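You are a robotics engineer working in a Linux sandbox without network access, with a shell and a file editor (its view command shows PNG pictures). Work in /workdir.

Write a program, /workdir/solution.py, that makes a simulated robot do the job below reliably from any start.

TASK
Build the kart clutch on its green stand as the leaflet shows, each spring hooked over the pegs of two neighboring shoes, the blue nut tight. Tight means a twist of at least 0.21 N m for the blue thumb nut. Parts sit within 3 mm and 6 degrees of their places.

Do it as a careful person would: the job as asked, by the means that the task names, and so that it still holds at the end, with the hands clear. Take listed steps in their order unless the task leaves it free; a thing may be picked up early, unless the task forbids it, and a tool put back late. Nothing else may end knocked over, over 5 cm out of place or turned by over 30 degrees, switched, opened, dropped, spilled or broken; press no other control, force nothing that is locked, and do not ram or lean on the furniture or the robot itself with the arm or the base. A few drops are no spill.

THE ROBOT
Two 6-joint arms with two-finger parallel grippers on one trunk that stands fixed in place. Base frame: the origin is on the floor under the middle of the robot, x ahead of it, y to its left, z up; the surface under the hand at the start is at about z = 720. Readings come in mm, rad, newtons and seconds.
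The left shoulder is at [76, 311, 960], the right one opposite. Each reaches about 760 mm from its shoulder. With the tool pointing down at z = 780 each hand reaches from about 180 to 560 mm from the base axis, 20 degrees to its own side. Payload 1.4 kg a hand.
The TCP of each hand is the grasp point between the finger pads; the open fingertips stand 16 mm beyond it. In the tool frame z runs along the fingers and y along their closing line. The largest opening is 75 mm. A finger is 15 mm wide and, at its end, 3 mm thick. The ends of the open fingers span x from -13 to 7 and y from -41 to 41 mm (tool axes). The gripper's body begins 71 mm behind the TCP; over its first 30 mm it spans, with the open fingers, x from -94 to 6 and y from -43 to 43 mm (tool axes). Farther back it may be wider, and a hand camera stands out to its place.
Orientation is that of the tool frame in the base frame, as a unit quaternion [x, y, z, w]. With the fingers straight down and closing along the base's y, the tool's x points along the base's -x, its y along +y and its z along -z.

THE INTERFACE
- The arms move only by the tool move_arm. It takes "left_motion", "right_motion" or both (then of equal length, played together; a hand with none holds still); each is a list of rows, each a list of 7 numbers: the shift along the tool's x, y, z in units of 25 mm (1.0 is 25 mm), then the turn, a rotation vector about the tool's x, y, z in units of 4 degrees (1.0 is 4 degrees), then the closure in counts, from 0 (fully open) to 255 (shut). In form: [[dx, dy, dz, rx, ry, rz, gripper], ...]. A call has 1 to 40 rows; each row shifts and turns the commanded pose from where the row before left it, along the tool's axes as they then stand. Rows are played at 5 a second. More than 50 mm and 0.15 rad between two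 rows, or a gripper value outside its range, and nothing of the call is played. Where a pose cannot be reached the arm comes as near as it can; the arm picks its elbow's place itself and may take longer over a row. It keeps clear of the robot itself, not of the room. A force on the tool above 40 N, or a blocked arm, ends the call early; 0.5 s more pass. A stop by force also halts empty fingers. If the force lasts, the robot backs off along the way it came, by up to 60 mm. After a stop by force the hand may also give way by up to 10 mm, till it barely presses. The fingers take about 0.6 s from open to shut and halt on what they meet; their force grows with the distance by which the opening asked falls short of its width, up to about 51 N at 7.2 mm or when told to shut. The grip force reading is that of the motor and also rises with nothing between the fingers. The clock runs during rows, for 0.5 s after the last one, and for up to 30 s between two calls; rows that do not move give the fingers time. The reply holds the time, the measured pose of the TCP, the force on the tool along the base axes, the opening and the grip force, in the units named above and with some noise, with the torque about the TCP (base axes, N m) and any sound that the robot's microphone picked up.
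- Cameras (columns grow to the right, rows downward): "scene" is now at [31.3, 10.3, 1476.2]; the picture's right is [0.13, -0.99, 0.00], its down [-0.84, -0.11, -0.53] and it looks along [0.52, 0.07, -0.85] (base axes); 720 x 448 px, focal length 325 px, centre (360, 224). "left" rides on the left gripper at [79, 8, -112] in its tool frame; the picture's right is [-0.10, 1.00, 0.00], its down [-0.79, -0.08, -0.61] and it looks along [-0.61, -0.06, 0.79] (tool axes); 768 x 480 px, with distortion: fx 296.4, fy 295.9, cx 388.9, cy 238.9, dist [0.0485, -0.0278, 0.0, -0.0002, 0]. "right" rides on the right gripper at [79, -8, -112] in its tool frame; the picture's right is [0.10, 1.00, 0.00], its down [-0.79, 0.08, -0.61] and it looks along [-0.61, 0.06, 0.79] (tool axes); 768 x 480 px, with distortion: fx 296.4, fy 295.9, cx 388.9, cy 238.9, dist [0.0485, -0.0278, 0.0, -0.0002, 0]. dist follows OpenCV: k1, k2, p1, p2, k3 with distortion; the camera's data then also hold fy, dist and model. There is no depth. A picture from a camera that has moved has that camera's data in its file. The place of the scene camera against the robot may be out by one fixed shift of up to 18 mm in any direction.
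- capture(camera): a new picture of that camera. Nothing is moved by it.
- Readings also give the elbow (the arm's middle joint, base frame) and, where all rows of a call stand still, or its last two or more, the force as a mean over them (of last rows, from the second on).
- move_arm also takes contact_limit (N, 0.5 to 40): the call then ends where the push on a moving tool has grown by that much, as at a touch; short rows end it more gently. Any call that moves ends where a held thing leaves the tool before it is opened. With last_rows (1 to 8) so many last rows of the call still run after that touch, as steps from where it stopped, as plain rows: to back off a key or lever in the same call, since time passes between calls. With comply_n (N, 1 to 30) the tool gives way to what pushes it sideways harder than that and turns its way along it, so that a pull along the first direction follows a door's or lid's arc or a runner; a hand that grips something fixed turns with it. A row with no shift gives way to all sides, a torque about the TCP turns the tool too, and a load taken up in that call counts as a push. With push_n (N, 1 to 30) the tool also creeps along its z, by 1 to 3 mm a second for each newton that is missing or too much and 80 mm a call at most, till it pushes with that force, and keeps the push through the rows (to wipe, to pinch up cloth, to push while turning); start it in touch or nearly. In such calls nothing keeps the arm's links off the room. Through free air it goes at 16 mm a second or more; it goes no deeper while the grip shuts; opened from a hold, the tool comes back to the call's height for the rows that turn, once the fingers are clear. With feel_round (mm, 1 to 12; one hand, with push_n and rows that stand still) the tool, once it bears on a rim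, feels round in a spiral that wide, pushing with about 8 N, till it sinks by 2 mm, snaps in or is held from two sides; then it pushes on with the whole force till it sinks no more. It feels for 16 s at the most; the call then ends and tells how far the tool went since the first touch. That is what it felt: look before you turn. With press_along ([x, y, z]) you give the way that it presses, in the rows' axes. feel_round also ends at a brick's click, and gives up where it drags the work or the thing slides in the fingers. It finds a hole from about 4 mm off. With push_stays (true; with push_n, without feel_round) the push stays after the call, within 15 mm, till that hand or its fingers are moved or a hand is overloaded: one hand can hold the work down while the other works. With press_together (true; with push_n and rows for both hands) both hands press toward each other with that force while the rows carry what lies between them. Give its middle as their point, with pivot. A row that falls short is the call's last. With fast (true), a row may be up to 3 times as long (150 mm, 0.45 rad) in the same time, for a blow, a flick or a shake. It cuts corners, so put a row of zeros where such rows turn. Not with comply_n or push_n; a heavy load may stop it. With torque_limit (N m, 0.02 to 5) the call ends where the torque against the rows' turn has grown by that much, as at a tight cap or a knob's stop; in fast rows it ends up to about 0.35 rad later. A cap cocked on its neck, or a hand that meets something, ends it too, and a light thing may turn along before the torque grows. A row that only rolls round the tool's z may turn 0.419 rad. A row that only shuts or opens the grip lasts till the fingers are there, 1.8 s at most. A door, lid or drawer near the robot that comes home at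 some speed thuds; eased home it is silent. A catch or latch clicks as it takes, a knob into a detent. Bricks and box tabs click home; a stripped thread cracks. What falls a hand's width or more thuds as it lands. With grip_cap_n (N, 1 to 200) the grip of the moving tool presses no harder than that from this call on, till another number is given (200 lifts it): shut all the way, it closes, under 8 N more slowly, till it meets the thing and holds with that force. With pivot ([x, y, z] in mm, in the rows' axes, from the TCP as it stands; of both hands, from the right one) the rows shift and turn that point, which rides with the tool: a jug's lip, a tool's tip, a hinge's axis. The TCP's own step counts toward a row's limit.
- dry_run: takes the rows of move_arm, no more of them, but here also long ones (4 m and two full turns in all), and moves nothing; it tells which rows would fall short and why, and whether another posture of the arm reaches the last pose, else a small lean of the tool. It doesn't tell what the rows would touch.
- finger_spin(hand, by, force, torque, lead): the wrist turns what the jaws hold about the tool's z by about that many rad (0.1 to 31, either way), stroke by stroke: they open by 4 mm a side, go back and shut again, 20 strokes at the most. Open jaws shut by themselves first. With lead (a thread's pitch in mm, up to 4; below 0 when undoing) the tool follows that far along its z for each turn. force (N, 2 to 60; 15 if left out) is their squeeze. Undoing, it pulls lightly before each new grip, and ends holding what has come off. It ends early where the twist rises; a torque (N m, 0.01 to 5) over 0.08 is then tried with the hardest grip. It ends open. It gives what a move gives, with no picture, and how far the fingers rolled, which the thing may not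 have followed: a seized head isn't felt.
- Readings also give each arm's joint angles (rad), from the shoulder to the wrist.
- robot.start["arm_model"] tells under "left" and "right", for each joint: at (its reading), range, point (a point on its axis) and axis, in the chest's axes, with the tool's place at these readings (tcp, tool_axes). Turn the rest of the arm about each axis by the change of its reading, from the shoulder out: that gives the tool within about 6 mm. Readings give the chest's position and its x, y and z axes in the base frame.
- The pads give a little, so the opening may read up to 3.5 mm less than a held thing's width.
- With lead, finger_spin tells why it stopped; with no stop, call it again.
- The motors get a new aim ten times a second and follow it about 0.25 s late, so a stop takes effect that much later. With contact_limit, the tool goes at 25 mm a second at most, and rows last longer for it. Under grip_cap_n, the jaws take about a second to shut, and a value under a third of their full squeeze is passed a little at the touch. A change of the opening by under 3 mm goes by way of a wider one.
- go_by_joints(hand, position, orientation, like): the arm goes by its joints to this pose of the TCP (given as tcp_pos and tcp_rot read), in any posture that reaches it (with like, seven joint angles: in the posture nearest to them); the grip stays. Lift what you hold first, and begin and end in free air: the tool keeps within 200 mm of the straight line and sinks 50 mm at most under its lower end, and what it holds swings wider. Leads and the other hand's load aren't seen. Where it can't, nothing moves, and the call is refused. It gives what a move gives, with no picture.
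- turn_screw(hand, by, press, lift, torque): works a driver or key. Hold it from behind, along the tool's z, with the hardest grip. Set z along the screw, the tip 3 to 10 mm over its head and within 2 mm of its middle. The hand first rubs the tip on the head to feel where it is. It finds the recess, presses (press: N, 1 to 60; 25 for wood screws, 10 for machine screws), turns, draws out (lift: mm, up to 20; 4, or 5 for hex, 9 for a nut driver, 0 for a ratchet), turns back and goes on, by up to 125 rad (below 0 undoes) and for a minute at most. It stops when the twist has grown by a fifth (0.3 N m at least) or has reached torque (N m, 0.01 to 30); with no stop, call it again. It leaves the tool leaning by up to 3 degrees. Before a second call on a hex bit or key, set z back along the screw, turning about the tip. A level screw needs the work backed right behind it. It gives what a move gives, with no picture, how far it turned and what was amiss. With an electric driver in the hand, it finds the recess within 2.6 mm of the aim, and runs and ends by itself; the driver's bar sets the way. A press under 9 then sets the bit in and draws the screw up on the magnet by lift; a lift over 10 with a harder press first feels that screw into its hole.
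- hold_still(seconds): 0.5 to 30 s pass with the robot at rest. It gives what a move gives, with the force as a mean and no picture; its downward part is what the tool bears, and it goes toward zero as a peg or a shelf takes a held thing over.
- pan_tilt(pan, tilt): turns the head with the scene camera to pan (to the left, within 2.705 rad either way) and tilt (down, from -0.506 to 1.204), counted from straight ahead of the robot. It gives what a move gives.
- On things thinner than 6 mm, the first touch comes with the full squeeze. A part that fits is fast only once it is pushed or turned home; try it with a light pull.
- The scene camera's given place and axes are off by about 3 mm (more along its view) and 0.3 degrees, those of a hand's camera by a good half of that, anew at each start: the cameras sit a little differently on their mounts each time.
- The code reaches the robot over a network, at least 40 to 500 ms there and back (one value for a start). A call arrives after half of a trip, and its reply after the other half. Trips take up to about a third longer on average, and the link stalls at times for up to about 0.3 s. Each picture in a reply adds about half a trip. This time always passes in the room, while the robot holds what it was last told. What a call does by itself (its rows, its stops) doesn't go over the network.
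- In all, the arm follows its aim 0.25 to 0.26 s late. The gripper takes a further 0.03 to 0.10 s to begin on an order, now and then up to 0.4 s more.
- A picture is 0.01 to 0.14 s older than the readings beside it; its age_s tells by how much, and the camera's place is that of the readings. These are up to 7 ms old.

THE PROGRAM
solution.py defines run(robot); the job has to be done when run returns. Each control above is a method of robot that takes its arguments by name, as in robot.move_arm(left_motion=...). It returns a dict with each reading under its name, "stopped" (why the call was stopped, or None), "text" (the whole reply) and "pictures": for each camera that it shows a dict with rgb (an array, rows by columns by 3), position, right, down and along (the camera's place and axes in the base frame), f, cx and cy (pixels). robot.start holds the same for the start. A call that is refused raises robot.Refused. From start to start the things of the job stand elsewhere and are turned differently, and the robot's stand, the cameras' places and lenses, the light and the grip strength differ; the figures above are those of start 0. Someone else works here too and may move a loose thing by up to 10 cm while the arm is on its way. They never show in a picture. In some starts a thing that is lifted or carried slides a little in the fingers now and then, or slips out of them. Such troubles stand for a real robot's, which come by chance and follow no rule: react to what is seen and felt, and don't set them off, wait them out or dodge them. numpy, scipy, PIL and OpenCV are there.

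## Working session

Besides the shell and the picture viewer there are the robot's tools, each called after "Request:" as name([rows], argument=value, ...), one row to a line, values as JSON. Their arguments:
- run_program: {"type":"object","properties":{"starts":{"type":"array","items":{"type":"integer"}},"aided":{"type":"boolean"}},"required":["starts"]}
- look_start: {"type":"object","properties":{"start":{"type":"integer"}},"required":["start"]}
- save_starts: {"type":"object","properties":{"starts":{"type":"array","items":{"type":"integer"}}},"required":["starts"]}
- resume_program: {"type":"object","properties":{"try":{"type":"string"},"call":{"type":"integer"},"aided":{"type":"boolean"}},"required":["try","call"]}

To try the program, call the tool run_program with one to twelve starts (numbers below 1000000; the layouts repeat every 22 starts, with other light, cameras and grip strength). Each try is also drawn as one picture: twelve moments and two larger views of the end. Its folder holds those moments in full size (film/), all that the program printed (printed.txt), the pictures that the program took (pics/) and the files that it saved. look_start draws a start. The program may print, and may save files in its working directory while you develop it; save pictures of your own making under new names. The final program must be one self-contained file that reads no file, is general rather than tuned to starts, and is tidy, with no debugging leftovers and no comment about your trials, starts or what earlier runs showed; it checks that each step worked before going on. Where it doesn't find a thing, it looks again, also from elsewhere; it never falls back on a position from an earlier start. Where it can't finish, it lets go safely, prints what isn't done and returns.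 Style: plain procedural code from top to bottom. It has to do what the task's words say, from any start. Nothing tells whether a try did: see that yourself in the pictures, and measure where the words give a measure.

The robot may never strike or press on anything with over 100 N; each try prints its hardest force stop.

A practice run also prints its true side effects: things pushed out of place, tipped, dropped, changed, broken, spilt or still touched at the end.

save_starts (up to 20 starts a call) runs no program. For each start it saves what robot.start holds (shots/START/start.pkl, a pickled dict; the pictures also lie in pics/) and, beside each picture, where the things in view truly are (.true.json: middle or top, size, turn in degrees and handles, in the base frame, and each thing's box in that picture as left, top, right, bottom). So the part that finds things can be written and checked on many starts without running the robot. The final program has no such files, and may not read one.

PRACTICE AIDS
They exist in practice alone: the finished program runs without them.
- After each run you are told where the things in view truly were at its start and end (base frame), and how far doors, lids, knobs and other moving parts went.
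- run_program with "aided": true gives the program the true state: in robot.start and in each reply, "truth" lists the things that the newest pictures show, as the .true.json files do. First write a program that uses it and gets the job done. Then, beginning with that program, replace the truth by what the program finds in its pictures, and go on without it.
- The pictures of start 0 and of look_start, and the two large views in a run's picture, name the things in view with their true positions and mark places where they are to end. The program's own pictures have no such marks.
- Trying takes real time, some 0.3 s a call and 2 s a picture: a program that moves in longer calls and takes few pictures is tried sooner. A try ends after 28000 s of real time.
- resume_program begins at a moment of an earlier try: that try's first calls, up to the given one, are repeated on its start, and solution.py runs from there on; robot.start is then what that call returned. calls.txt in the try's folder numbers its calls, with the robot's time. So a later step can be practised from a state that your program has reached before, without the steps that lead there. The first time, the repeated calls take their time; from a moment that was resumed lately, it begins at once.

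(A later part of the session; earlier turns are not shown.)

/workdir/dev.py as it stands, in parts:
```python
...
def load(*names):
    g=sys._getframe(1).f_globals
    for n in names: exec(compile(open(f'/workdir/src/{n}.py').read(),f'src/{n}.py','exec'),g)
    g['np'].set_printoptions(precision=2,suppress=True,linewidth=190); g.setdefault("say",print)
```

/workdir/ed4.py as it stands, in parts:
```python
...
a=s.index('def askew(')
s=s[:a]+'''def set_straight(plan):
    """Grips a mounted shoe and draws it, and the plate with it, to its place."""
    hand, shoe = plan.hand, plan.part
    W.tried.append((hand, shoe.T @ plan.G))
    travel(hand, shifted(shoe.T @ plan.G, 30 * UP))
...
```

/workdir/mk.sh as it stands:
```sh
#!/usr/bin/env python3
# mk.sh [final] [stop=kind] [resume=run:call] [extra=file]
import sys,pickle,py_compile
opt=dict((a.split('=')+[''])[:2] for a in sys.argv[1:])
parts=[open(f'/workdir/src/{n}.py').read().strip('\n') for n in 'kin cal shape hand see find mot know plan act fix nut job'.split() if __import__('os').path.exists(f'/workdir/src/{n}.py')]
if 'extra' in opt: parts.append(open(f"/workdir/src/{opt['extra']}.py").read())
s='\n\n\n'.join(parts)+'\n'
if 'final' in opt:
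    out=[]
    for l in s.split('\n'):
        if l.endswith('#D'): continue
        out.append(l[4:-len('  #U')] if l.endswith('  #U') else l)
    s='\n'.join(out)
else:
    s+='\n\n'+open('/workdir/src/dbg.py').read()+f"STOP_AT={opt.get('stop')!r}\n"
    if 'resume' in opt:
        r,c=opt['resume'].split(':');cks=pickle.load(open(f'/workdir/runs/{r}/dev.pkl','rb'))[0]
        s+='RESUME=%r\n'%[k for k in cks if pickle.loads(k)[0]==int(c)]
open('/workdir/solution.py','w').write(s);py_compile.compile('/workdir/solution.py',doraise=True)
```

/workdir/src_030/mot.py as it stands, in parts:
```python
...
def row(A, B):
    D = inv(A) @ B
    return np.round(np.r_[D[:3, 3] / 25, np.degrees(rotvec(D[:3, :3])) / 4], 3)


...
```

Request:
run_program(starts=[199,200,202,204,206,208,209,210,211,214,216,219], aided=false)

```text
start 199: the program ran to its end; ended at 2052 s after 870 calls; force stops 0; side effects: none; picture: runs/030_start199/film.png
truly, at the start (base frame, mm): black spacer middle [482.0, 612.0, 724.0], turned 101.0 degrees; drive plate middle [563.0, 323.0, 729.0], turned 25.0 degrees; clutch shoe middle [518.0, -308.0, 732.0], turned 53.0 degrees; brass weight middle [361.0, 86.0, 732.0], turned 114.0 degrees; red spring middle [435.0, -167.0, 735.0], turned -97.0 degrees; clutch shoe middle [320.0, -154.0, 732.0], turned 0.0 degrees; brass weight middle [390.0, -186.0, 725.0], turned 82.0 degrees; red spring middle [484.0, -173.0, 735.0], turned -97.0 degrees; clutch shoe middle [414.0, 1.0, 732.0], turned -7.0 degrees; brass weight middle [601.0, -232.0, 736.0], turned -168.0 degrees; red spring middle [534.0, -179.0, 735.0], turned -97.0 degrees; clutch shoe middle [521.0, -1.0, 732.0], turned -84.0 degrees; brass weight middle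 [695.0, -249.0, 732.0], turned -94.0 degrees; red spring middle [583.0, -186.0, 735.0], turned -97.0 degrees; bronze bush middle [282.0, 535.0, 740.0], turned -161.0 degrees; gold grease guard middle [498.0, 461.0, 725.0], turned 81.0 degrees
truly, at the end (base frame, mm): gold grease guard middle [460.0, 149.0, 793.0], turned 45.0 degrees; clutch drum middle [460.0, 149.0, 789.0], turned -156.0 degrees; thrust washer middle [460.0, 150.0, 816.0], turned -63.0 degrees; blue thumb nut middle [460.0, 150.0, 825.0], turned -32.0 degrees
The clutch is built and the nut is tight.

start 200: the program ran to its end; ended at 1748 s after 833 calls; force stops 0; side effects: none; picture: runs/030_start200/film.png
truly, at the start (base frame, mm): black spacer middle [353.0, 403.0, 724.0], turned 67.0 degrees; drive plate middle [322.0, 27.0, 729.0], turned 35.0 degrees; clutch shoe middle [550.0, -88.0, 732.0], turned -153.0 degrees; brass weight middle [563.0, -283.0, 736.0], turned -44.0 degrees; red spring middle [408.0, -232.0, 735.0], turned -89.0 degrees; clutch shoe middle [441.0, -101.0, 732.0], turned -15.0 degrees; red spring middle [458.0, -232.0, 735.0], turned -89.0 degrees; clutch shoe middle [435.0, -6.0, 732.0], turned 160.0 degrees; brass weight middle [634.0, -371.0, 732.0], turned -180.0 degrees; red spring middle [508.0, -231.0, 735.0], turned -89.0 degrees; clutch shoe middle [311.0, -139.0, 732.0], turned 170.0 degrees; brass weight middle [623.0, -278.0, 732.0], turned 138.0 degrees; red spring middle [558.0, -231.0, 735.0], turned -89.0 degrees; bronze bush middle [453.0, 478.0, 740.0], turned -125.0 degrees; gold grease guard middle [389.0, 266.0, 725.0], turned 138.0 degrees; clutch drum middle [609.0, 55.0, 745.0], turned 28.0 degrees
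truly, at the end (base frame, mm): gold grease guard middle [460.0, 101.0, 793.0], turned 133.0 degrees; clutch drum middle [460.0, 100.0, 789.0], turned 85.0 degrees; thrust washer middle [459.0, 100.0, 816.0], turned -156.0 degrees; blue thumb nut middle [460.0, 100.0, 826.0], turned -178.0 degrees
The clutch is built and the nut is tight.

start 202: the program ran to its end; ended at 1784 s after 813 calls; force stops 0; side effects: none; picture: runs/030_start202/film.png
truly, at the start (base frame, mm): black spacer middle [573.0, 43.0, 724.0], turned 1.0 degrees; drive plate middle [375.0, 152.0, 729.0], turned -64.0 degrees; clutch shoe middle [580.0, -25.0, 732.0], turned -88.0 degrees; brass weight middle [368.0, -237.0, 732.0], turned -79.0 degrees; red spring middle [462.0, -350.0, 735.0], turned -120.0 degrees; clutch shoe middle [324.0, 8.0, 732.0], turned -42.0 degrees; brass weight middle [658.0, -220.0, 732.0], turned 114.0 degrees; red spring middle [505.0, -375.0, 735.0], turned -120.0 degrees; clutch shoe middle [296.0, -120.0, 732.0], turned -56.0 degrees; brass weight middle [366.0, -294.0, 732.0], turned 54.0 degrees; red spring middle [548.0, -400.0, 735.0], turned -120.0 degrees; clutch shoe middle [650.0, -132.0, 732.0], turned -81.0 degrees; brass weight middle [389.0, -116.0, 732.0], turned 3.0 degrees; red spring middle [592.0, -425.0, 735.0], turned -120.0 degrees; bronze bush middle [399.0, 282.0, 740.0], turned -67.0 degrees; gold grease guard middle [510.0, 358.0, 725.0], turned -49.0 degrees
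truly, at the end (base frame, mm): gold grease guard middle [461.0, 0.0, 793.0], turned -81.0 degrees; clutch drum middle [460.0, 0.0, 789.0], turned -4.0 degrees; thrust washer middle [460.0, 0.0, 816.0], turned -82.0 degrees; blue thumb nut middle [460.0, 0.0, 825.0], turned -11.0 degrees; parts board middle [527.0, -388.0, 727.0], turned -120.0 degrees
The clutch is built and the nut is tight.

start 204: the program ran to its end; ended at 1816 s after 799 calls; force stops 0; side effects: none; picture: runs/030_start204/film.png
truly, at the start (base frame, mm): black spacer middle [552.0, 54.0, 724.0], turned 164.0 degrees; drive plate middle [244.0, 328.0, 729.0], turned 105.0 degrees; clutch shoe middle [308.0, -73.0, 732.0], turned 51.0 degrees; brass weight middle [538.0, -251.0, 736.0], turned 89.0 degrees; red spring middle [388.0, -246.0, 735.0], turned -70.0 degrees; clutch shoe middle [326.0, 183.0, 732.0], turned -66.0 degrees; brass weight middle [457.0, -77.0, 732.0], turned -111.0 degrees; red spring middle [435.0, -229.0, 735.0], turned -70.0 degrees; clutch shoe middle [405.0, 27.0, 732.0], turned 110.0 degrees; red spring middle [482.0, -213.0, 735.0], turned -70.0 degrees; clutch shoe middle [608.0, -31.0, 732.0], turned 42.0 degrees; brass weight middle [513.0, -65.0, 732.0], turned -25.0 degrees; red spring middle [529.0, -196.0, 735.0], turned -70.0 degrees; bronze bush middle [310.0, 552.0, 740.0], turned 61.0 degrees; gold grease guard middle [540.0, 475.0, 725.0], turned 112.0 degrees; clutch drum middle [472.0, 290.0, 745.0], turned 52.0 degrees
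truly, at the end (base frame, mm): gold grease guard middle [460.0, 150.0, 793.0], turned 92.0 degrees; clutch drum middle [460.0, 150.0, 789.0], turned 86.0 degrees; thrust washer middle [460.0, 150.0, 816.0], turned -35.0 degrees; blue thumb nut middle [460.0, 150.0, 825.0], turned -23.0 degrees
The clutch is built and the nut is tight.

start 206: the program ran to its end; ended at 2250 s after 903 calls; force stops 0; side effects: none; picture: runs/030_start206/film.png
truly, at the start (base frame, mm): black spacer middle [466.0, 275.0, 724.0], turned -160.0 degrees; drive plate middle [342.0, 151.0, 729.0], turned -151.0 degrees; clutch shoe middle [586.0, 37.0, 732.0], turned 113.0 degrees; brass weight middle [439.0, 26.0, 732.0], turned 111.0 degrees; red spring middle [409.0, -254.0, 735.0], turned -74.0 degrees; clutch shoe middle [633.0, 113.0, 732.0], turned 116.0 degrees; brass weight middle [446.0, -295.0, 736.0], turned -141.0 degrees; red spring middle [457.0, -240.0, 735.0], turned -74.0 degrees; clutch shoe middle [631.0, -45.0, 732.0], turned -88.0 degrees; brass weight middle [619.0, 185.0, 732.0], turned 105.0 degrees; red spring middle [505.0, -226.0, 735.0], turned -74.0 degrees; clutch shoe middle [726.0, -184.0, 732.0], turned 157.0 degrees; brass weight middle [488.0, 31.0, 732.0], turned -75.0 degrees; red spring middle [553.0, -212.0, 735.0], turned -74.0 degrees; bronze bush middle [529.0, 300.0, 740.0], turned -80.0 degrees; gold grease guard middle [463.0, 453.0, 725.0], turned -32.0 degrees
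truly, at the end (base frame, mm): gold grease guard middle [510.0, 150.0, 793.0], turned -66.0 degrees; clutch drum middle [510.0, 149.0, 789.0], turned -141.0 degrees; thrust washer middle [510.0, 150.0, 816.0], turned -23.0 degrees; blue thumb nut middle [510.0, 150.0, 825.0], turned 154.0 degrees
The clutch is built and the nut is tight.

start 208: the program ran to its end; ended at 2131 s after 937 calls; force stops 0; side effects: none; picture: runs/030_start208/film.png
truly, at the start (base frame, mm): black spacer middle [477.0, 333.0, 724.0], turned 95.0 degrees; drive plate middle [315.0, 158.0, 729.0], turned -151.0 degrees; clutch shoe middle [436.0, -151.0, 732.0], turned -128.0 degrees; brass weight middle [350.0, 23.0, 732.0], turned -78.0 degrees; red spring middle [451.0, -329.0, 735.0], turned -84.0 degrees; clutch shoe middle [612.0, 55.0, 732.0], turned 156.0 degrees; brass weight middle [247.0, -70.0, 732.0], turned -83.0 degrees; red spring middle [501.0, -324.0, 735.0], turned -84.0 degrees; clutch shoe middle [309.0, -257.0, 732.0], turned 142.0 degrees; brass weight middle [374.0, -64.0, 732.0], turned -112.0 degrees; red spring middle [551.0, -319.0, 735.0], turned -84.0 degrees; clutch shoe middle [619.0, -89.0, 732.0], turned 148.0 degrees; brass weight middle [492.0, -80.0, 732.0], turned 150.0 degrees; red spring middle [601.0, -314.0, 735.0], turned -84.0 degrees; bronze bush middle [443.0, 169.0, 740.0], turned -89.0 degrees; gold grease guard middle [596.0, 356.0, 725.0], turned 115.0 degrees
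truly, at the end (base frame, mm): gold grease guard middle [461.0, 50.0, 793.0], turned 81.0 degrees; clutch drum middle [460.0, 50.0, 789.0], turned 70.0 degrees; thrust washer middle [460.0, 50.0, 816.0], turned -49.0 degrees; blue thumb nut middle [460.0, 50.0, 825.0], turned 175.0 degrees
The clutch is built and the nut is tight.

start 209: the program ran to its end; ended at 2351 s after 925 calls; force stops 0; side effects: none; picture: runs/030_start209/film.png
truly, at the start (base frame, mm): black spacer middle [658.0, 224.0, 724.0], turned -175.0 degrees; drive plate middle [290.0, 125.0, 729.0], turned -69.0 degrees; clutch shoe middle [409.0, 182.0, 732.0], turned 86.0 degrees; brass weight middle [693.0, -251.0, 732.0], turned 77.0 degrees; red spring middle [428.0, -255.0, 735.0], turned -74.0 degrees; clutch shoe middle [243.0, -215.0, 732.0], turned 85.0 degrees; brass weight middle [444.0, -49.0, 732.0], turned 141.0 degrees; red spring middle [476.0, -240.0, 735.0], turned -74.0 degrees; clutch shoe middle [596.0, -94.0, 732.0], turned 67.0 degrees; brass weight middle [698.0, -330.0, 732.0], turned 120.0 degrees; red spring middle [524.0, -226.0, 735.0], turned -74.0 degrees; clutch shoe middle [328.0, -32.0, 732.0], turned -50.0 degrees; brass weight middle [264.0, -33.0, 732.0], turned 147.0 degrees; red spring middle [572.0, -212.0, 735.0], turned -74.0 degrees; bronze bush middle [379.0, 276.0, 740.0], turned 135.0 degrees; gold grease guard middle [518.0, 323.0, 725.0], turned -86.0 degrees
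truly, at the end (base frame, mm): gold grease guard middle [460.0, 50.0, 793.0], turned -121.0 degrees; clutch drum middle [461.0, 50.0, 789.0], turned 99.0 degrees; thrust washer middle [460.0, 50.0, 816.0], turned -24.0 degrees; blue thumb nut middle [460.0, 50.0, 825.0], turned 111.0 degrees
The clutch is built and the nut is tight.

start 210: the program ran to its end; ended at 2198 s after 882 calls; force stops 0; side effects: none; picture: runs/030_start210/film.png
truly, at the start (base frame, mm): black spacer middle [377.0, 243.0, 724.0], turned 159.0 degrees; drive plate middle [390.0, 393.0, 729.0], turned -41.0 degrees; clutch shoe middle [245.0, 70.0, 732.0], turned 145.0 degrees; brass weight middle [437.0, 37.0, 732.0], turned 33.0 degrees; red spring middle [415.0, -195.0, 735.0], turned -90.0 degrees; clutch shoe middle [327.0, 102.0, 732.0], turned 46.0 degrees; brass weight middle [445.0, -81.0, 732.0], turned -123.0 degrees; red spring middle [465.0, -195.0, 735.0], turned -90.0 degrees; clutch shoe middle [565.0, -11.0, 732.0], turned 38.0 degrees; brass weight middle [677.0, -15.0, 732.0], turned 92.0 degrees; red spring middle [515.0, -195.0, 735.0], turned -90.0 degrees; clutch shoe middle [388.0, -331.0, 732.0], turned 26.0 degrees; brass weight middle [324.0, -126.0, 732.0], turned 30.0 degrees; red spring middle [565.0, -195.0, 735.0], turned -90.0 degrees; bronze bush middle [230.0, 136.0, 740.0], turned 13.0 degrees; gold grease guard middle [624.0, 332.0, 725.0], turned -13.0 degrees
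truly, at the end (base frame, mm): gold grease guard middle [460.0, 150.0, 793.0], turned -35.0 degrees; clutch drum middle [460.0, 149.0, 789.0], turned 158.0 degrees; thrust washer middle [459.0, 150.0, 816.0], turned -43.0 degrees; blue thumb nut middle [460.0, 150.0, 825.0], turned 59.0 degrees
The clutch is built and the nut is tight.

start 211: the program ran to its end; ended at 1945 s after 902 calls; force stops 0; side effects: none; picture: runs/030_start211/film.png
truly, at the start (base frame, mm): black spacer middle [489.0, -16.0, 724.0], turned 158.0 degrees; drive plate middle [419.0, 241.0, 729.0], turned -174.0 degrees; clutch shoe middle [303.0, 18.0, 732.0], turned 129.0 degrees; brass weight middle [664.0, -83.0, 732.0], turned 65.0 degrees; red spring middle [446.0, -249.0, 735.0], turned -91.0 degrees; clutch shoe middle [407.0, -385.0, 732.0], turned -92.0 degrees; brass weight middle [687.0, 99.0, 732.0], turned -6.0 degrees; red spring middle [496.0, -250.0, 735.0], turned -91.0 degrees; clutch shoe middle [382.0, -145.0, 732.0], turned -106.0 degrees; brass weight middle [302.0, -161.0, 732.0], turned 2.0 degrees; red spring middle [546.0, -251.0, 735.0], turned -91.0 degrees; clutch shoe middle [616.0, 140.0, 732.0], turned 133.0 degrees; brass weight middle [655.0, 27.0, 732.0], turned 11.0 degrees; red spring middle [596.0, -252.0, 735.0], turned -91.0 degrees; bronze bush middle [377.0, 415.0, 740.0], turned -10.0 degrees; gold grease guard middle [620.0, 441.0, 725.0], turned 69.0 degrees
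truly, at the end (base frame, mm): gold grease guard middle [460.0, 101.0, 793.0], turned 18.0 degrees; clutch drum middle [460.0, 100.0, 789.0], turned -110.0 degrees; thrust washer middle [460.0, 100.0, 816.0], turned -44.0 degrees; blue thumb nut middle [460.0, 100.0, 825.0], turned 49.0 degrees
The clutch is built and the nut is tight.

start 214: the program ran to its end; ended at 2367 s after 1130 calls; force stops 0; side effects: none; picture: runs/030_start214/film.png
truly, at the start (base frame, mm): black spacer middle [527.0, 349.0, 724.0], turned 28.0 degrees; drive plate middle [332.0, 196.0, 729.0], turned 25.0 degrees; clutch shoe middle [682.0, -82.0, 732.0], turned -105.0 degrees; brass weight middle [390.0, 22.0, 732.0], turned -158.0 degrees; red spring middle [460.0, -236.0, 735.0], turned -94.0 degrees; clutch shoe middle [445.0, -44.0, 732.0], turned 38.0 degrees; brass weight middle [482.0, -394.0, 732.0], turned 103.0 degrees; red spring middle [510.0, -240.0, 735.0], turned -94.0 degrees; clutch shoe middle [524.0, -101.0, 732.0], turned -161.0 degrees; red spring middle [560.0, -243.0, 735.0], turned -94.0 degrees; clutch shoe middle [315.0, -219.0, 732.0], turned 91.0 degrees; brass weight middle [603.0, 28.0, 732.0], turned -76.0 degrees; red spring middle [610.0, -246.0, 735.0], turned -94.0 degrees; bronze bush middle [440.0, 231.0, 740.0], turned -78.0 degrees; gold grease guard middle [508.0, 465.0, 725.0], turned -126.0 degrees; clutch drum middle [694.0, 95.0, 745.0], turned -113.0 degrees
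truly, at the end (base frame, mm): gold grease guard middle [510.0, 100.0, 793.0], turned -176.0 degrees; clutch drum middle [510.0, 100.0, 789.0], turned -111.0 degrees; thrust washer middle [510.0, 100.0, 816.0], turned -60.0 degrees; blue thumb nut middle [510.0, 100.0, 825.0], turned -84.0 degrees
The clutch is built and the nut is tight.

start 216: the program ran to its end; ended at 1866 s after 910 calls; force stops 0; side effects: none; picture: runs/030_start216/film.png
truly, at the start (base frame, mm): black spacer middle [212.0, 283.0, 724.0], turned -146.0 degrees; drive plate middle [384.0, 234.0, 729.0], turned -146.0 degrees; clutch shoe middle [600.0, -63.0, 732.0], turned 167.0 degrees; brass weight middle [229.0, -245.0, 732.0], turned -162.0 degrees; red spring middle [426.0, -235.0, 735.0], turned -96.0 degrees; clutch shoe middle [428.0, -105.0, 732.0], turned -10.0 degrees; brass weight middle [698.0, -184.0, 732.0], turned 122.0 degrees; red spring middle [476.0, -241.0, 735.0], turned -96.0 degrees; clutch shoe middle [557.0, 34.0, 732.0], turned -58.0 degrees; brass weight middle [456.0, -46.0, 732.0], turned 35.0 degrees; red spring middle [526.0, -246.0, 735.0], turned -96.0 degrees; clutch shoe middle [541.0, -394.0, 732.0], turned -165.0 degrees; brass weight middle [338.0, 2.0, 732.0], turned -62.0 degrees; red spring middle [575.0, -251.0, 735.0], turned -96.0 degrees; bronze bush middle [732.0, 421.0, 740.0], turned -97.0 degrees; gold grease guard middle [321.0, 467.0, 725.0], turned 128.0 degrees
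truly, at the end (base frame, mm): gold grease guard middle [460.0, 100.0, 793.0], turned 67.0 degrees; clutch drum middle [460.0, 100.0, 789.0], turned -141.0 degrees; thrust washer middle [460.0, 100.0, 816.0], turned -59.0 degrees; blue thumb nut middle [460.0, 100.0, 825.0], turned -88.0 degrees
The clutch is built and the nut is tight.

start 219: the program ran to its end; ended at 1907 s after 883 calls; force stops 0; side effects: none; picture: runs/030_start219/film.png
truly, at the start (base frame, mm): black spacer middle [410.0, 280.0, 724.0], turned 108.0 degrees; drive plate middle [588.0, 371.0, 729.0], turned -105.0 degrees; clutch shoe middle [302.0, -132.0, 732.0], turned -170.0 degrees; brass weight middle [564.0, -260.0, 732.0], turned -21.0 degrees; red spring middle [412.0, -166.0, 735.0], turned -89.0 degrees; clutch shoe middle [587.0, 132.0, 732.0], turned 163.0 degrees; brass weight middle [456.0, -57.0, 732.0], turned -52.0 degrees; red spring middle [462.0, -165.0, 735.0], turned -89.0 degrees; clutch shoe middle [423.0, 40.0, 732.0], turned -139.0 degrees; red spring middle [512.0, -164.0, 735.0], turned -89.0 degrees; clutch shoe middle [324.0, 30.0, 732.0], turned -86.0 degrees; brass weight middle [498.0, 19.0, 732.0], turned 161.0 degrees; red spring middle [562.0, -164.0, 735.0], turned -89.0 degrees; bronze bush middle [623.0, 228.0, 740.0], turned -157.0 degrees; gold grease guard middle [436.0, 487.0, 725.0], turned -150.0 degrees; clutch drum middle [630.0, -8.0, 745.0], turned -60.0 degrees
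truly, at the end (base frame, mm): gold grease guard middle [460.0, 151.0, 793.0], turned 161.0 degrees; clutch drum middle [460.0, 150.0, 789.0], turned -37.0 degrees; thrust washer middle [460.0, 151.0, 816.0], turned -71.0 degrees; blue thumb nut middle [460.0, 150.0, 825.0], turned -69.0 degrees
The clutch is built and the nut is tight.
```

```bash
cd /workdir && cat > t105.py <<'E'
import sys,json,cv2,glob,numpy as np
S={199:(460,150),200:(460,100),202:(460,0),204:(460,150),206:(510,150),208:(460,50),209:(460,50),210:(460,150),211:(460,100),214:(510,100),216:(460,100),219:(460,150)}
def crop(f,at,size,half=62):
    j=json.load(open(f[:-4]+'.json')); d=at-j['position']; z=d@j['along']
    if z<60 or np.linalg.norm(d)>260 or -d[2]/np.linalg.norm(d)<0.8: return None
    u=j['cx']+j['f']*(d@j['right'])/z; v=j['cy']+j['f']*(d@j['down'])/z; h=half*j['f']/z; sc=size/2/h
    if not (h*.6<u<768-h*.6 and h*.6<v<480-h*.6): return None
    return cv2.warpAffine(cv2.imread(f),np.array([[sc,0,size/2-sc*u],[0,sc,size/2-sc*v]]),(size,size),flags=cv2.INTER_CUBIC)
out=[]
for n,xy in S.items():
    at=np.array([*xy,783.]); c=[]
    for f in sorted(glob.glob(f'runs/030_start{n}/pics/*t.png'),key=lambda f:int(f.split('/')[-1].split('_')[0])):
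        t=crop(f,at,160,75)
        if t is None: continue
        t=t.astype(float)+8; red=((t[...,2]>1.9*t[...,1])&(t[...,2]>2*t[...,0])&(t[...,1]<1.35*t[...,0])).sum(); c.append((red,f))
    top=max(r for r,f in c); f=[f for r,f in c if r>0.85*top][-1]
    t=crop(f,at,400,70); t=(255*(t/255.)**.75).astype(np.uint8); cv2.putText(t,f'{n} '+f.split('/')[-1],(3,15),0,.5,(255,0,255),1); out.append(t)
cv2.imwrite('v/a.png',np.vstack([np.hstack(out[i:i+4]) for i in range(0,12,4)]))
E
python3 t105.py
```

```text
(no output)
```

View /workdir/v/a.png

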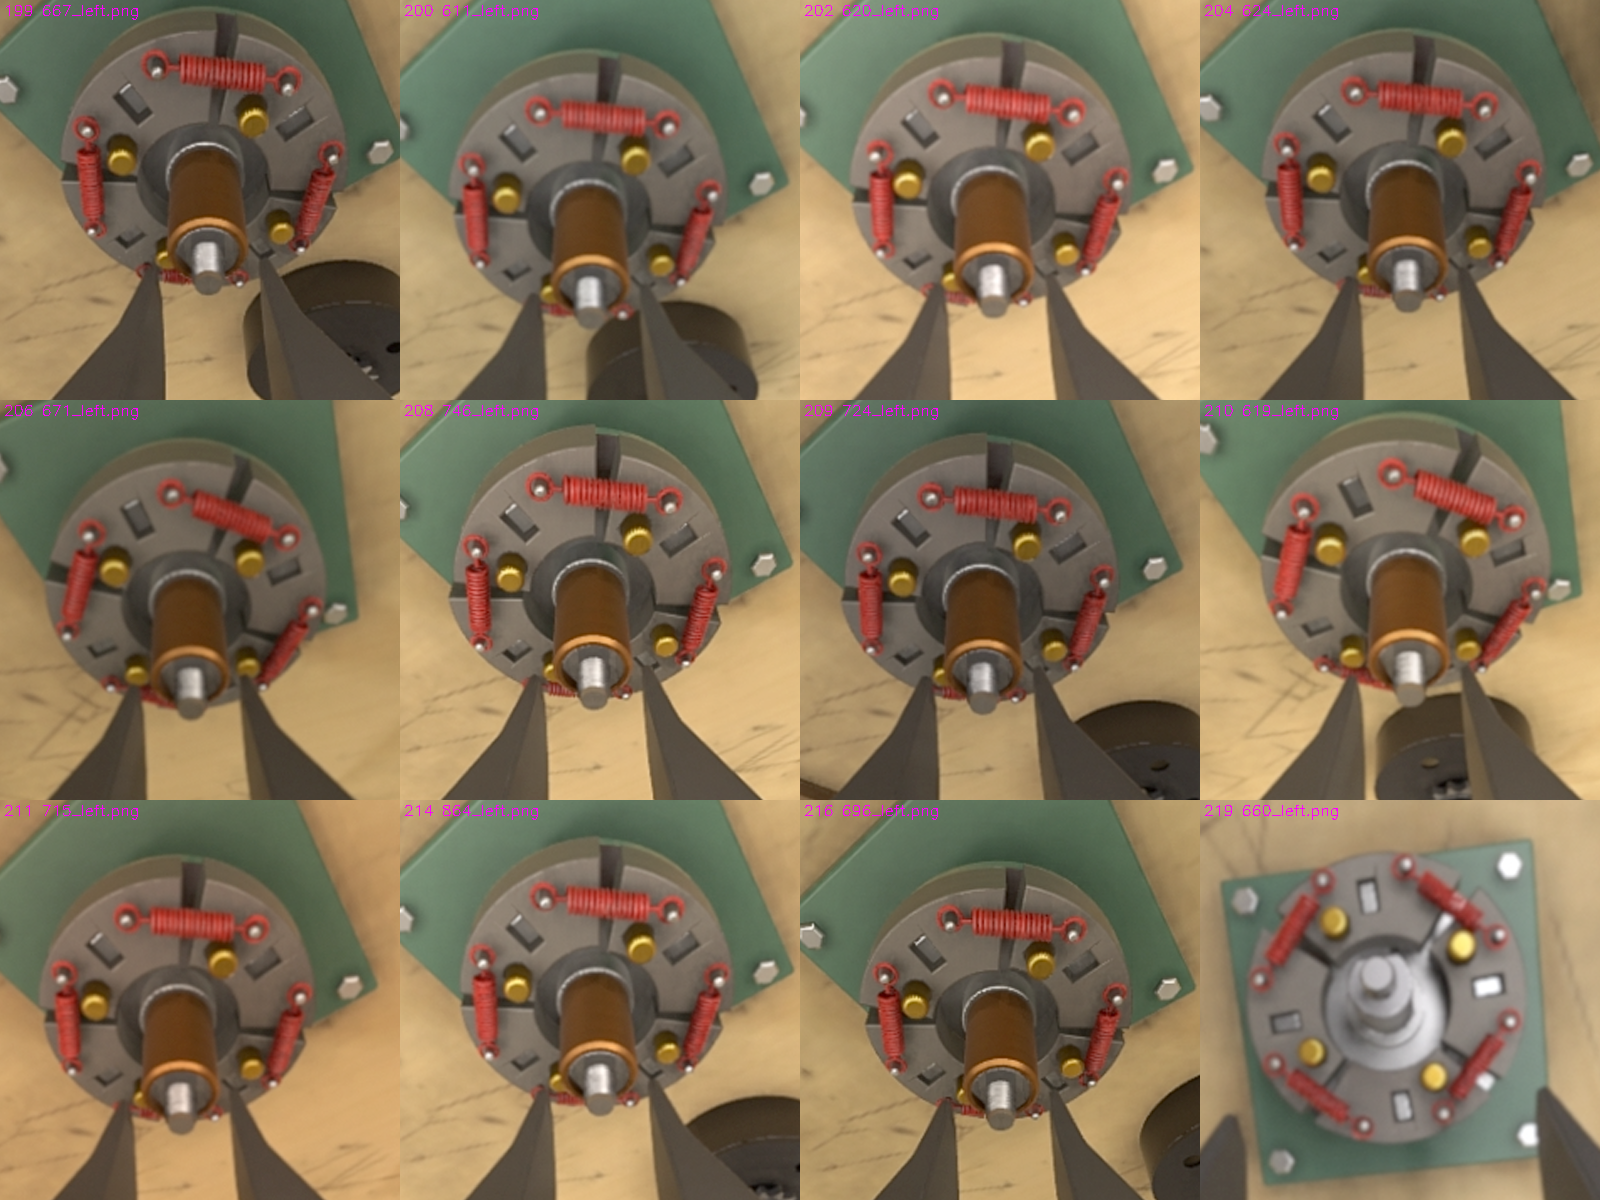

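```bash
cd /workdir && python3 - <<'E'
s=open('t105.py').read()
s=s.replace("-d[2]/np.linalg.norm(d)<0.8","-d[2]/np.linalg.norm(d)<0.95")
s=s.replace("top=max(r for r,f in c); f=[f for r,f in c if r>0.85*top][-1]","top=max(r for r,f in c); f=[f for r,f in c if r>0.8*top][-1]")
open('t106.py','w').write(s)
E
python3 t106.py
```

```text
(no output)
```

View /workdir/v/a.png

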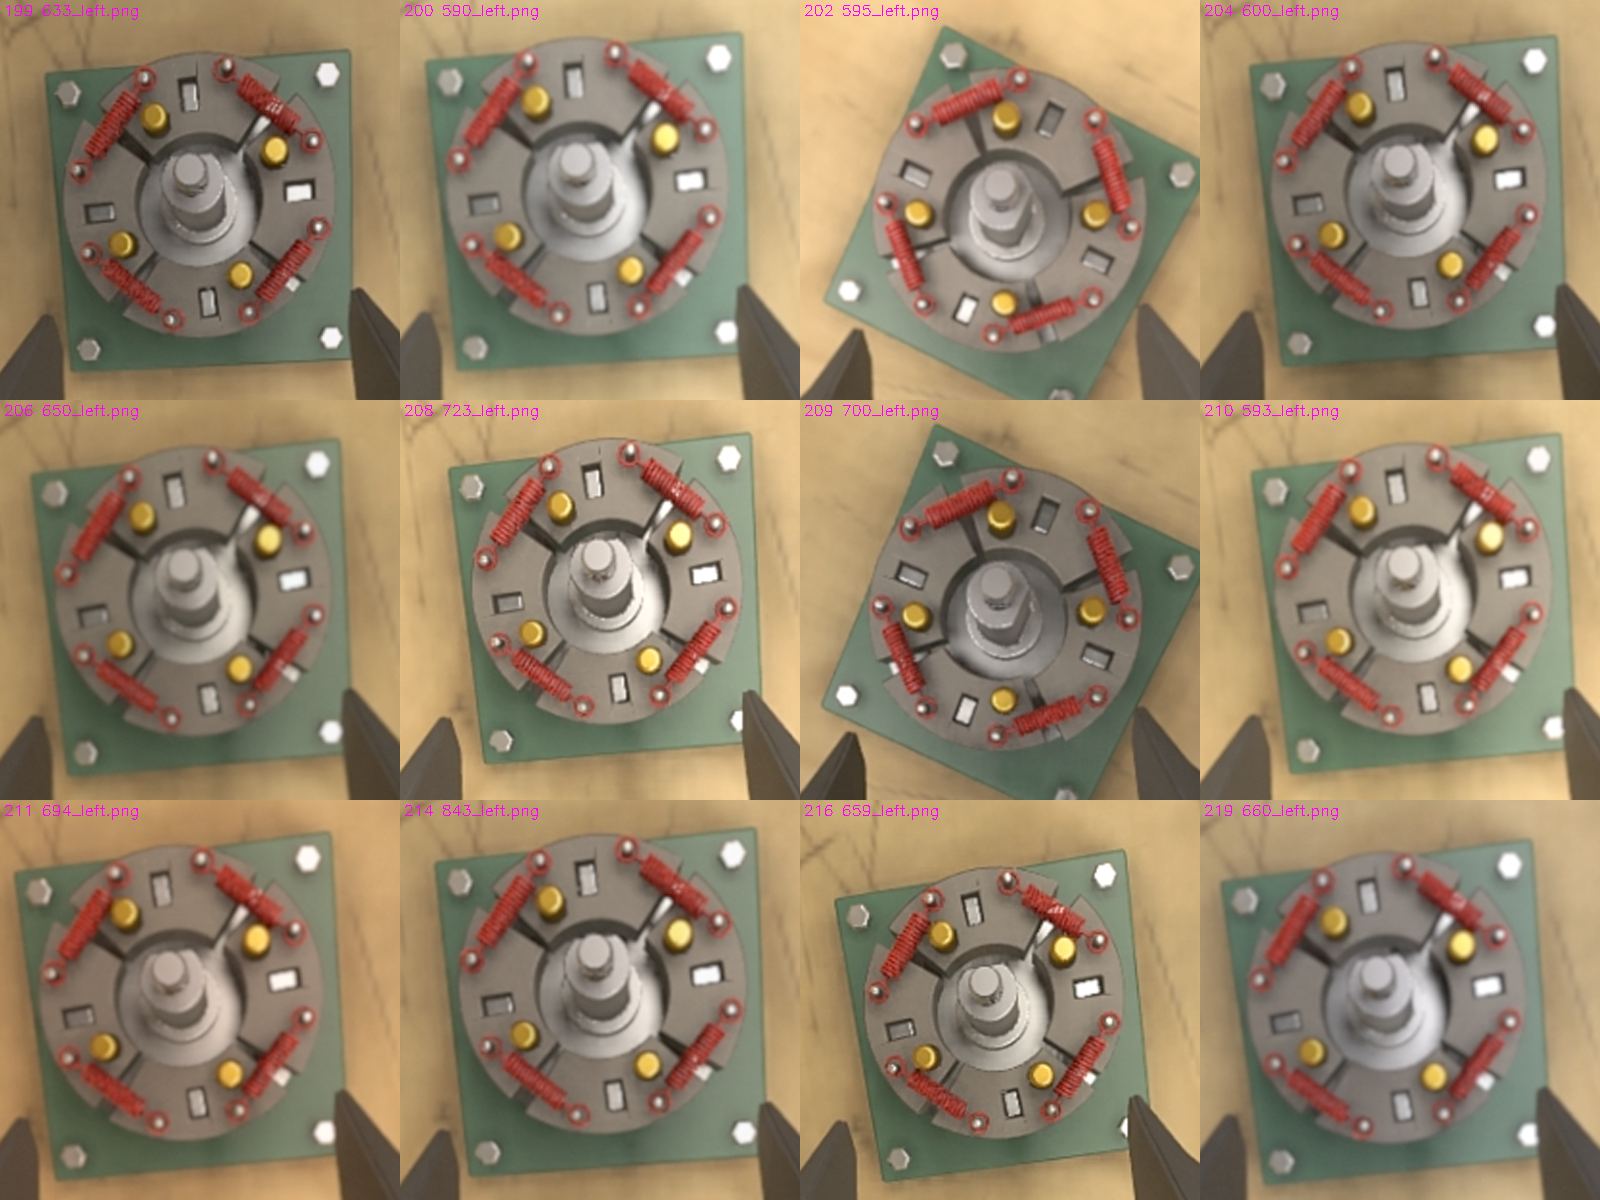

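```bash
cd /workdir && for d in runs/030_start*; do echo -n "$d: "; ls $d/pics | grep scene.png | cut -d_ -f1 | sort -n | tail -n +3 | tr '\n' ' '; echo "| $(awk 'NF>4' $d/calls.txt | wc -l) | $(cat $d/printed.txt | tr '\n' ' ')"; done; ls runs/030_start206/film | head -20
```

```text
runs/030_start199: 075 | 0 | The clutch is built and the nut is tight. 
runs/030_start200: 239 706 | 0 | The clutch is built and the nut is tight. 
runs/030_start202: | 0 | The clutch is built and the nut is tight. 
runs/030_start204: | 0 | The clutch is built and the nut is tight. 
runs/030_start206: 528 | 0 | The clutch is built and the nut is tight. 
runs/030_start208: 130 | 0 | The clutch is built and the nut is tight. 
runs/030_start209: | 0 | The clutch is built and the nut is tight. 
runs/030_start210: 219 656 | 0 | The clutch is built and the nut is tight. 
runs/030_start211: | 0 | The clutch is built and the nut is tight. 
runs/030_start214: 350 | 0 | The clutch is built and the nut is tight. 
runs/030_start216: | 0 | The clutch is built and the nut is tight. 
runs/030_start219: 100 | 0 | The clutch is built and the nut is tight. 
00_0s.png
01_59s.png
02_114s.png
03_219s.png
04_341s.png
05_533s.png
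06_780s.png
07_969s.png
08_1159s.png
09_1505s.png
10_1858s.png
11_2250s.png
```

```bash
cd /workdir && cat > t107.py <<'E'
import glob,cv2,numpy as np
rows=[]
for n,k in ((199,75),(200,239),(200,706),(206,528),(208,130),(210,219),(210,656),(214,350),(219,100)):
    fs=sorted(glob.glob(f'runs/030_start{n}/pics/*.png'),key=lambda f:int(f.split('/')[-1].split('_')[0]))
    i=[j for j,f in enumerate(fs) if f.endswith('%03d_scene.png'%k)][0]; row=[]
    for f in fs[i-6:i]+fs[i+1:i+2]:
        t=cv2.resize(cv2.imread(f)[20:400,150:620],(228,180),interpolation=cv2.INTER_AREA); cv2.putText(t,f'{n} '+f.split('/')[-1][:-4],(3,13),0,.45,(255,0,255),1); row.append(t)
    rows.append(np.hstack(row))
cv2.imwrite('v/a.png',np.vstack(rows))
E
python3 t107.py
```

```text
(no output)
```

View /workdir/v/a.png

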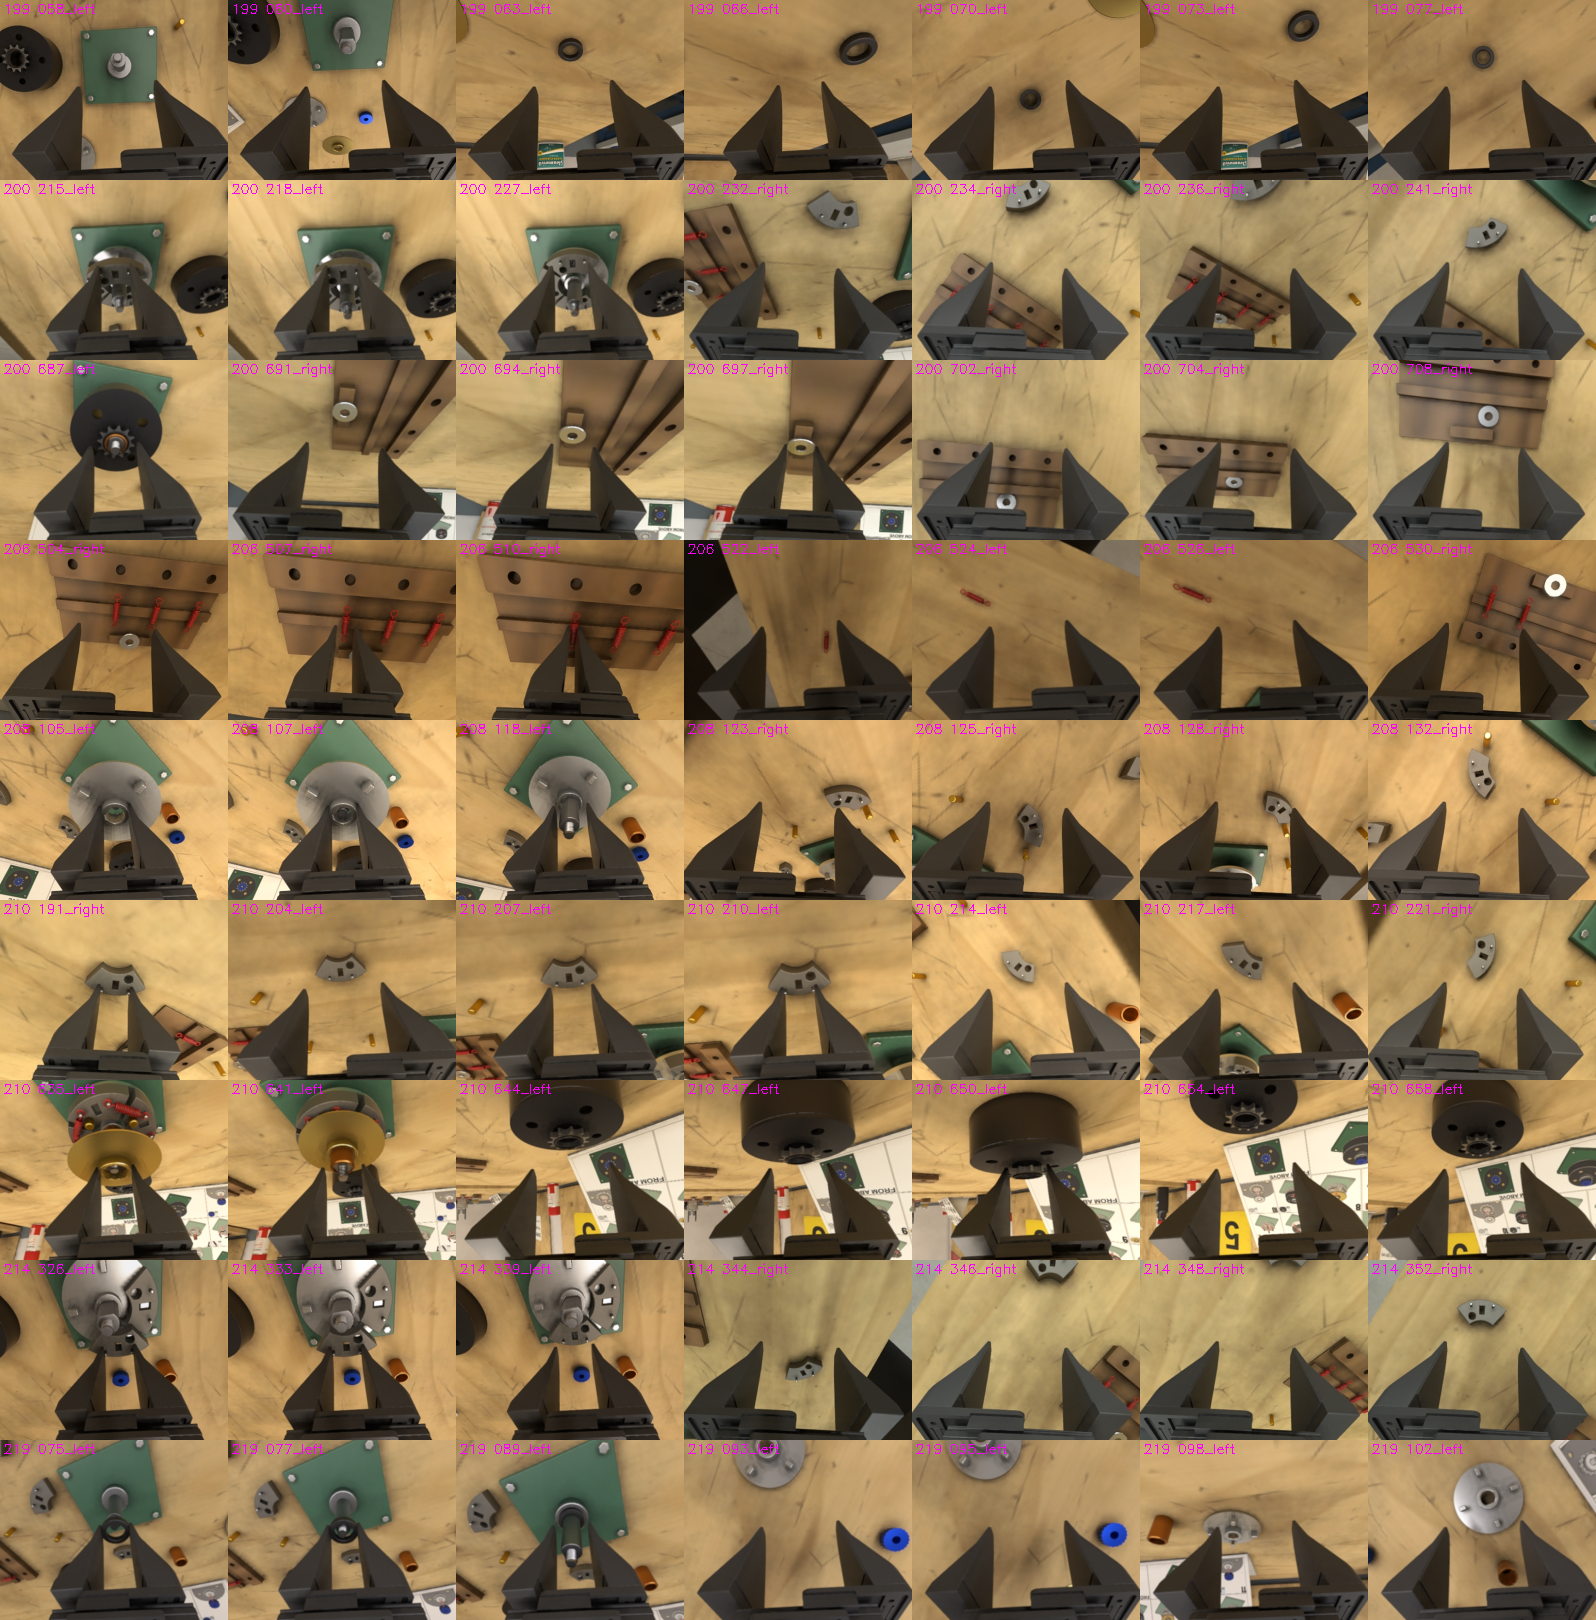

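```bash
cd /workdir && ./mk.sh
```

```text
(no output)
```

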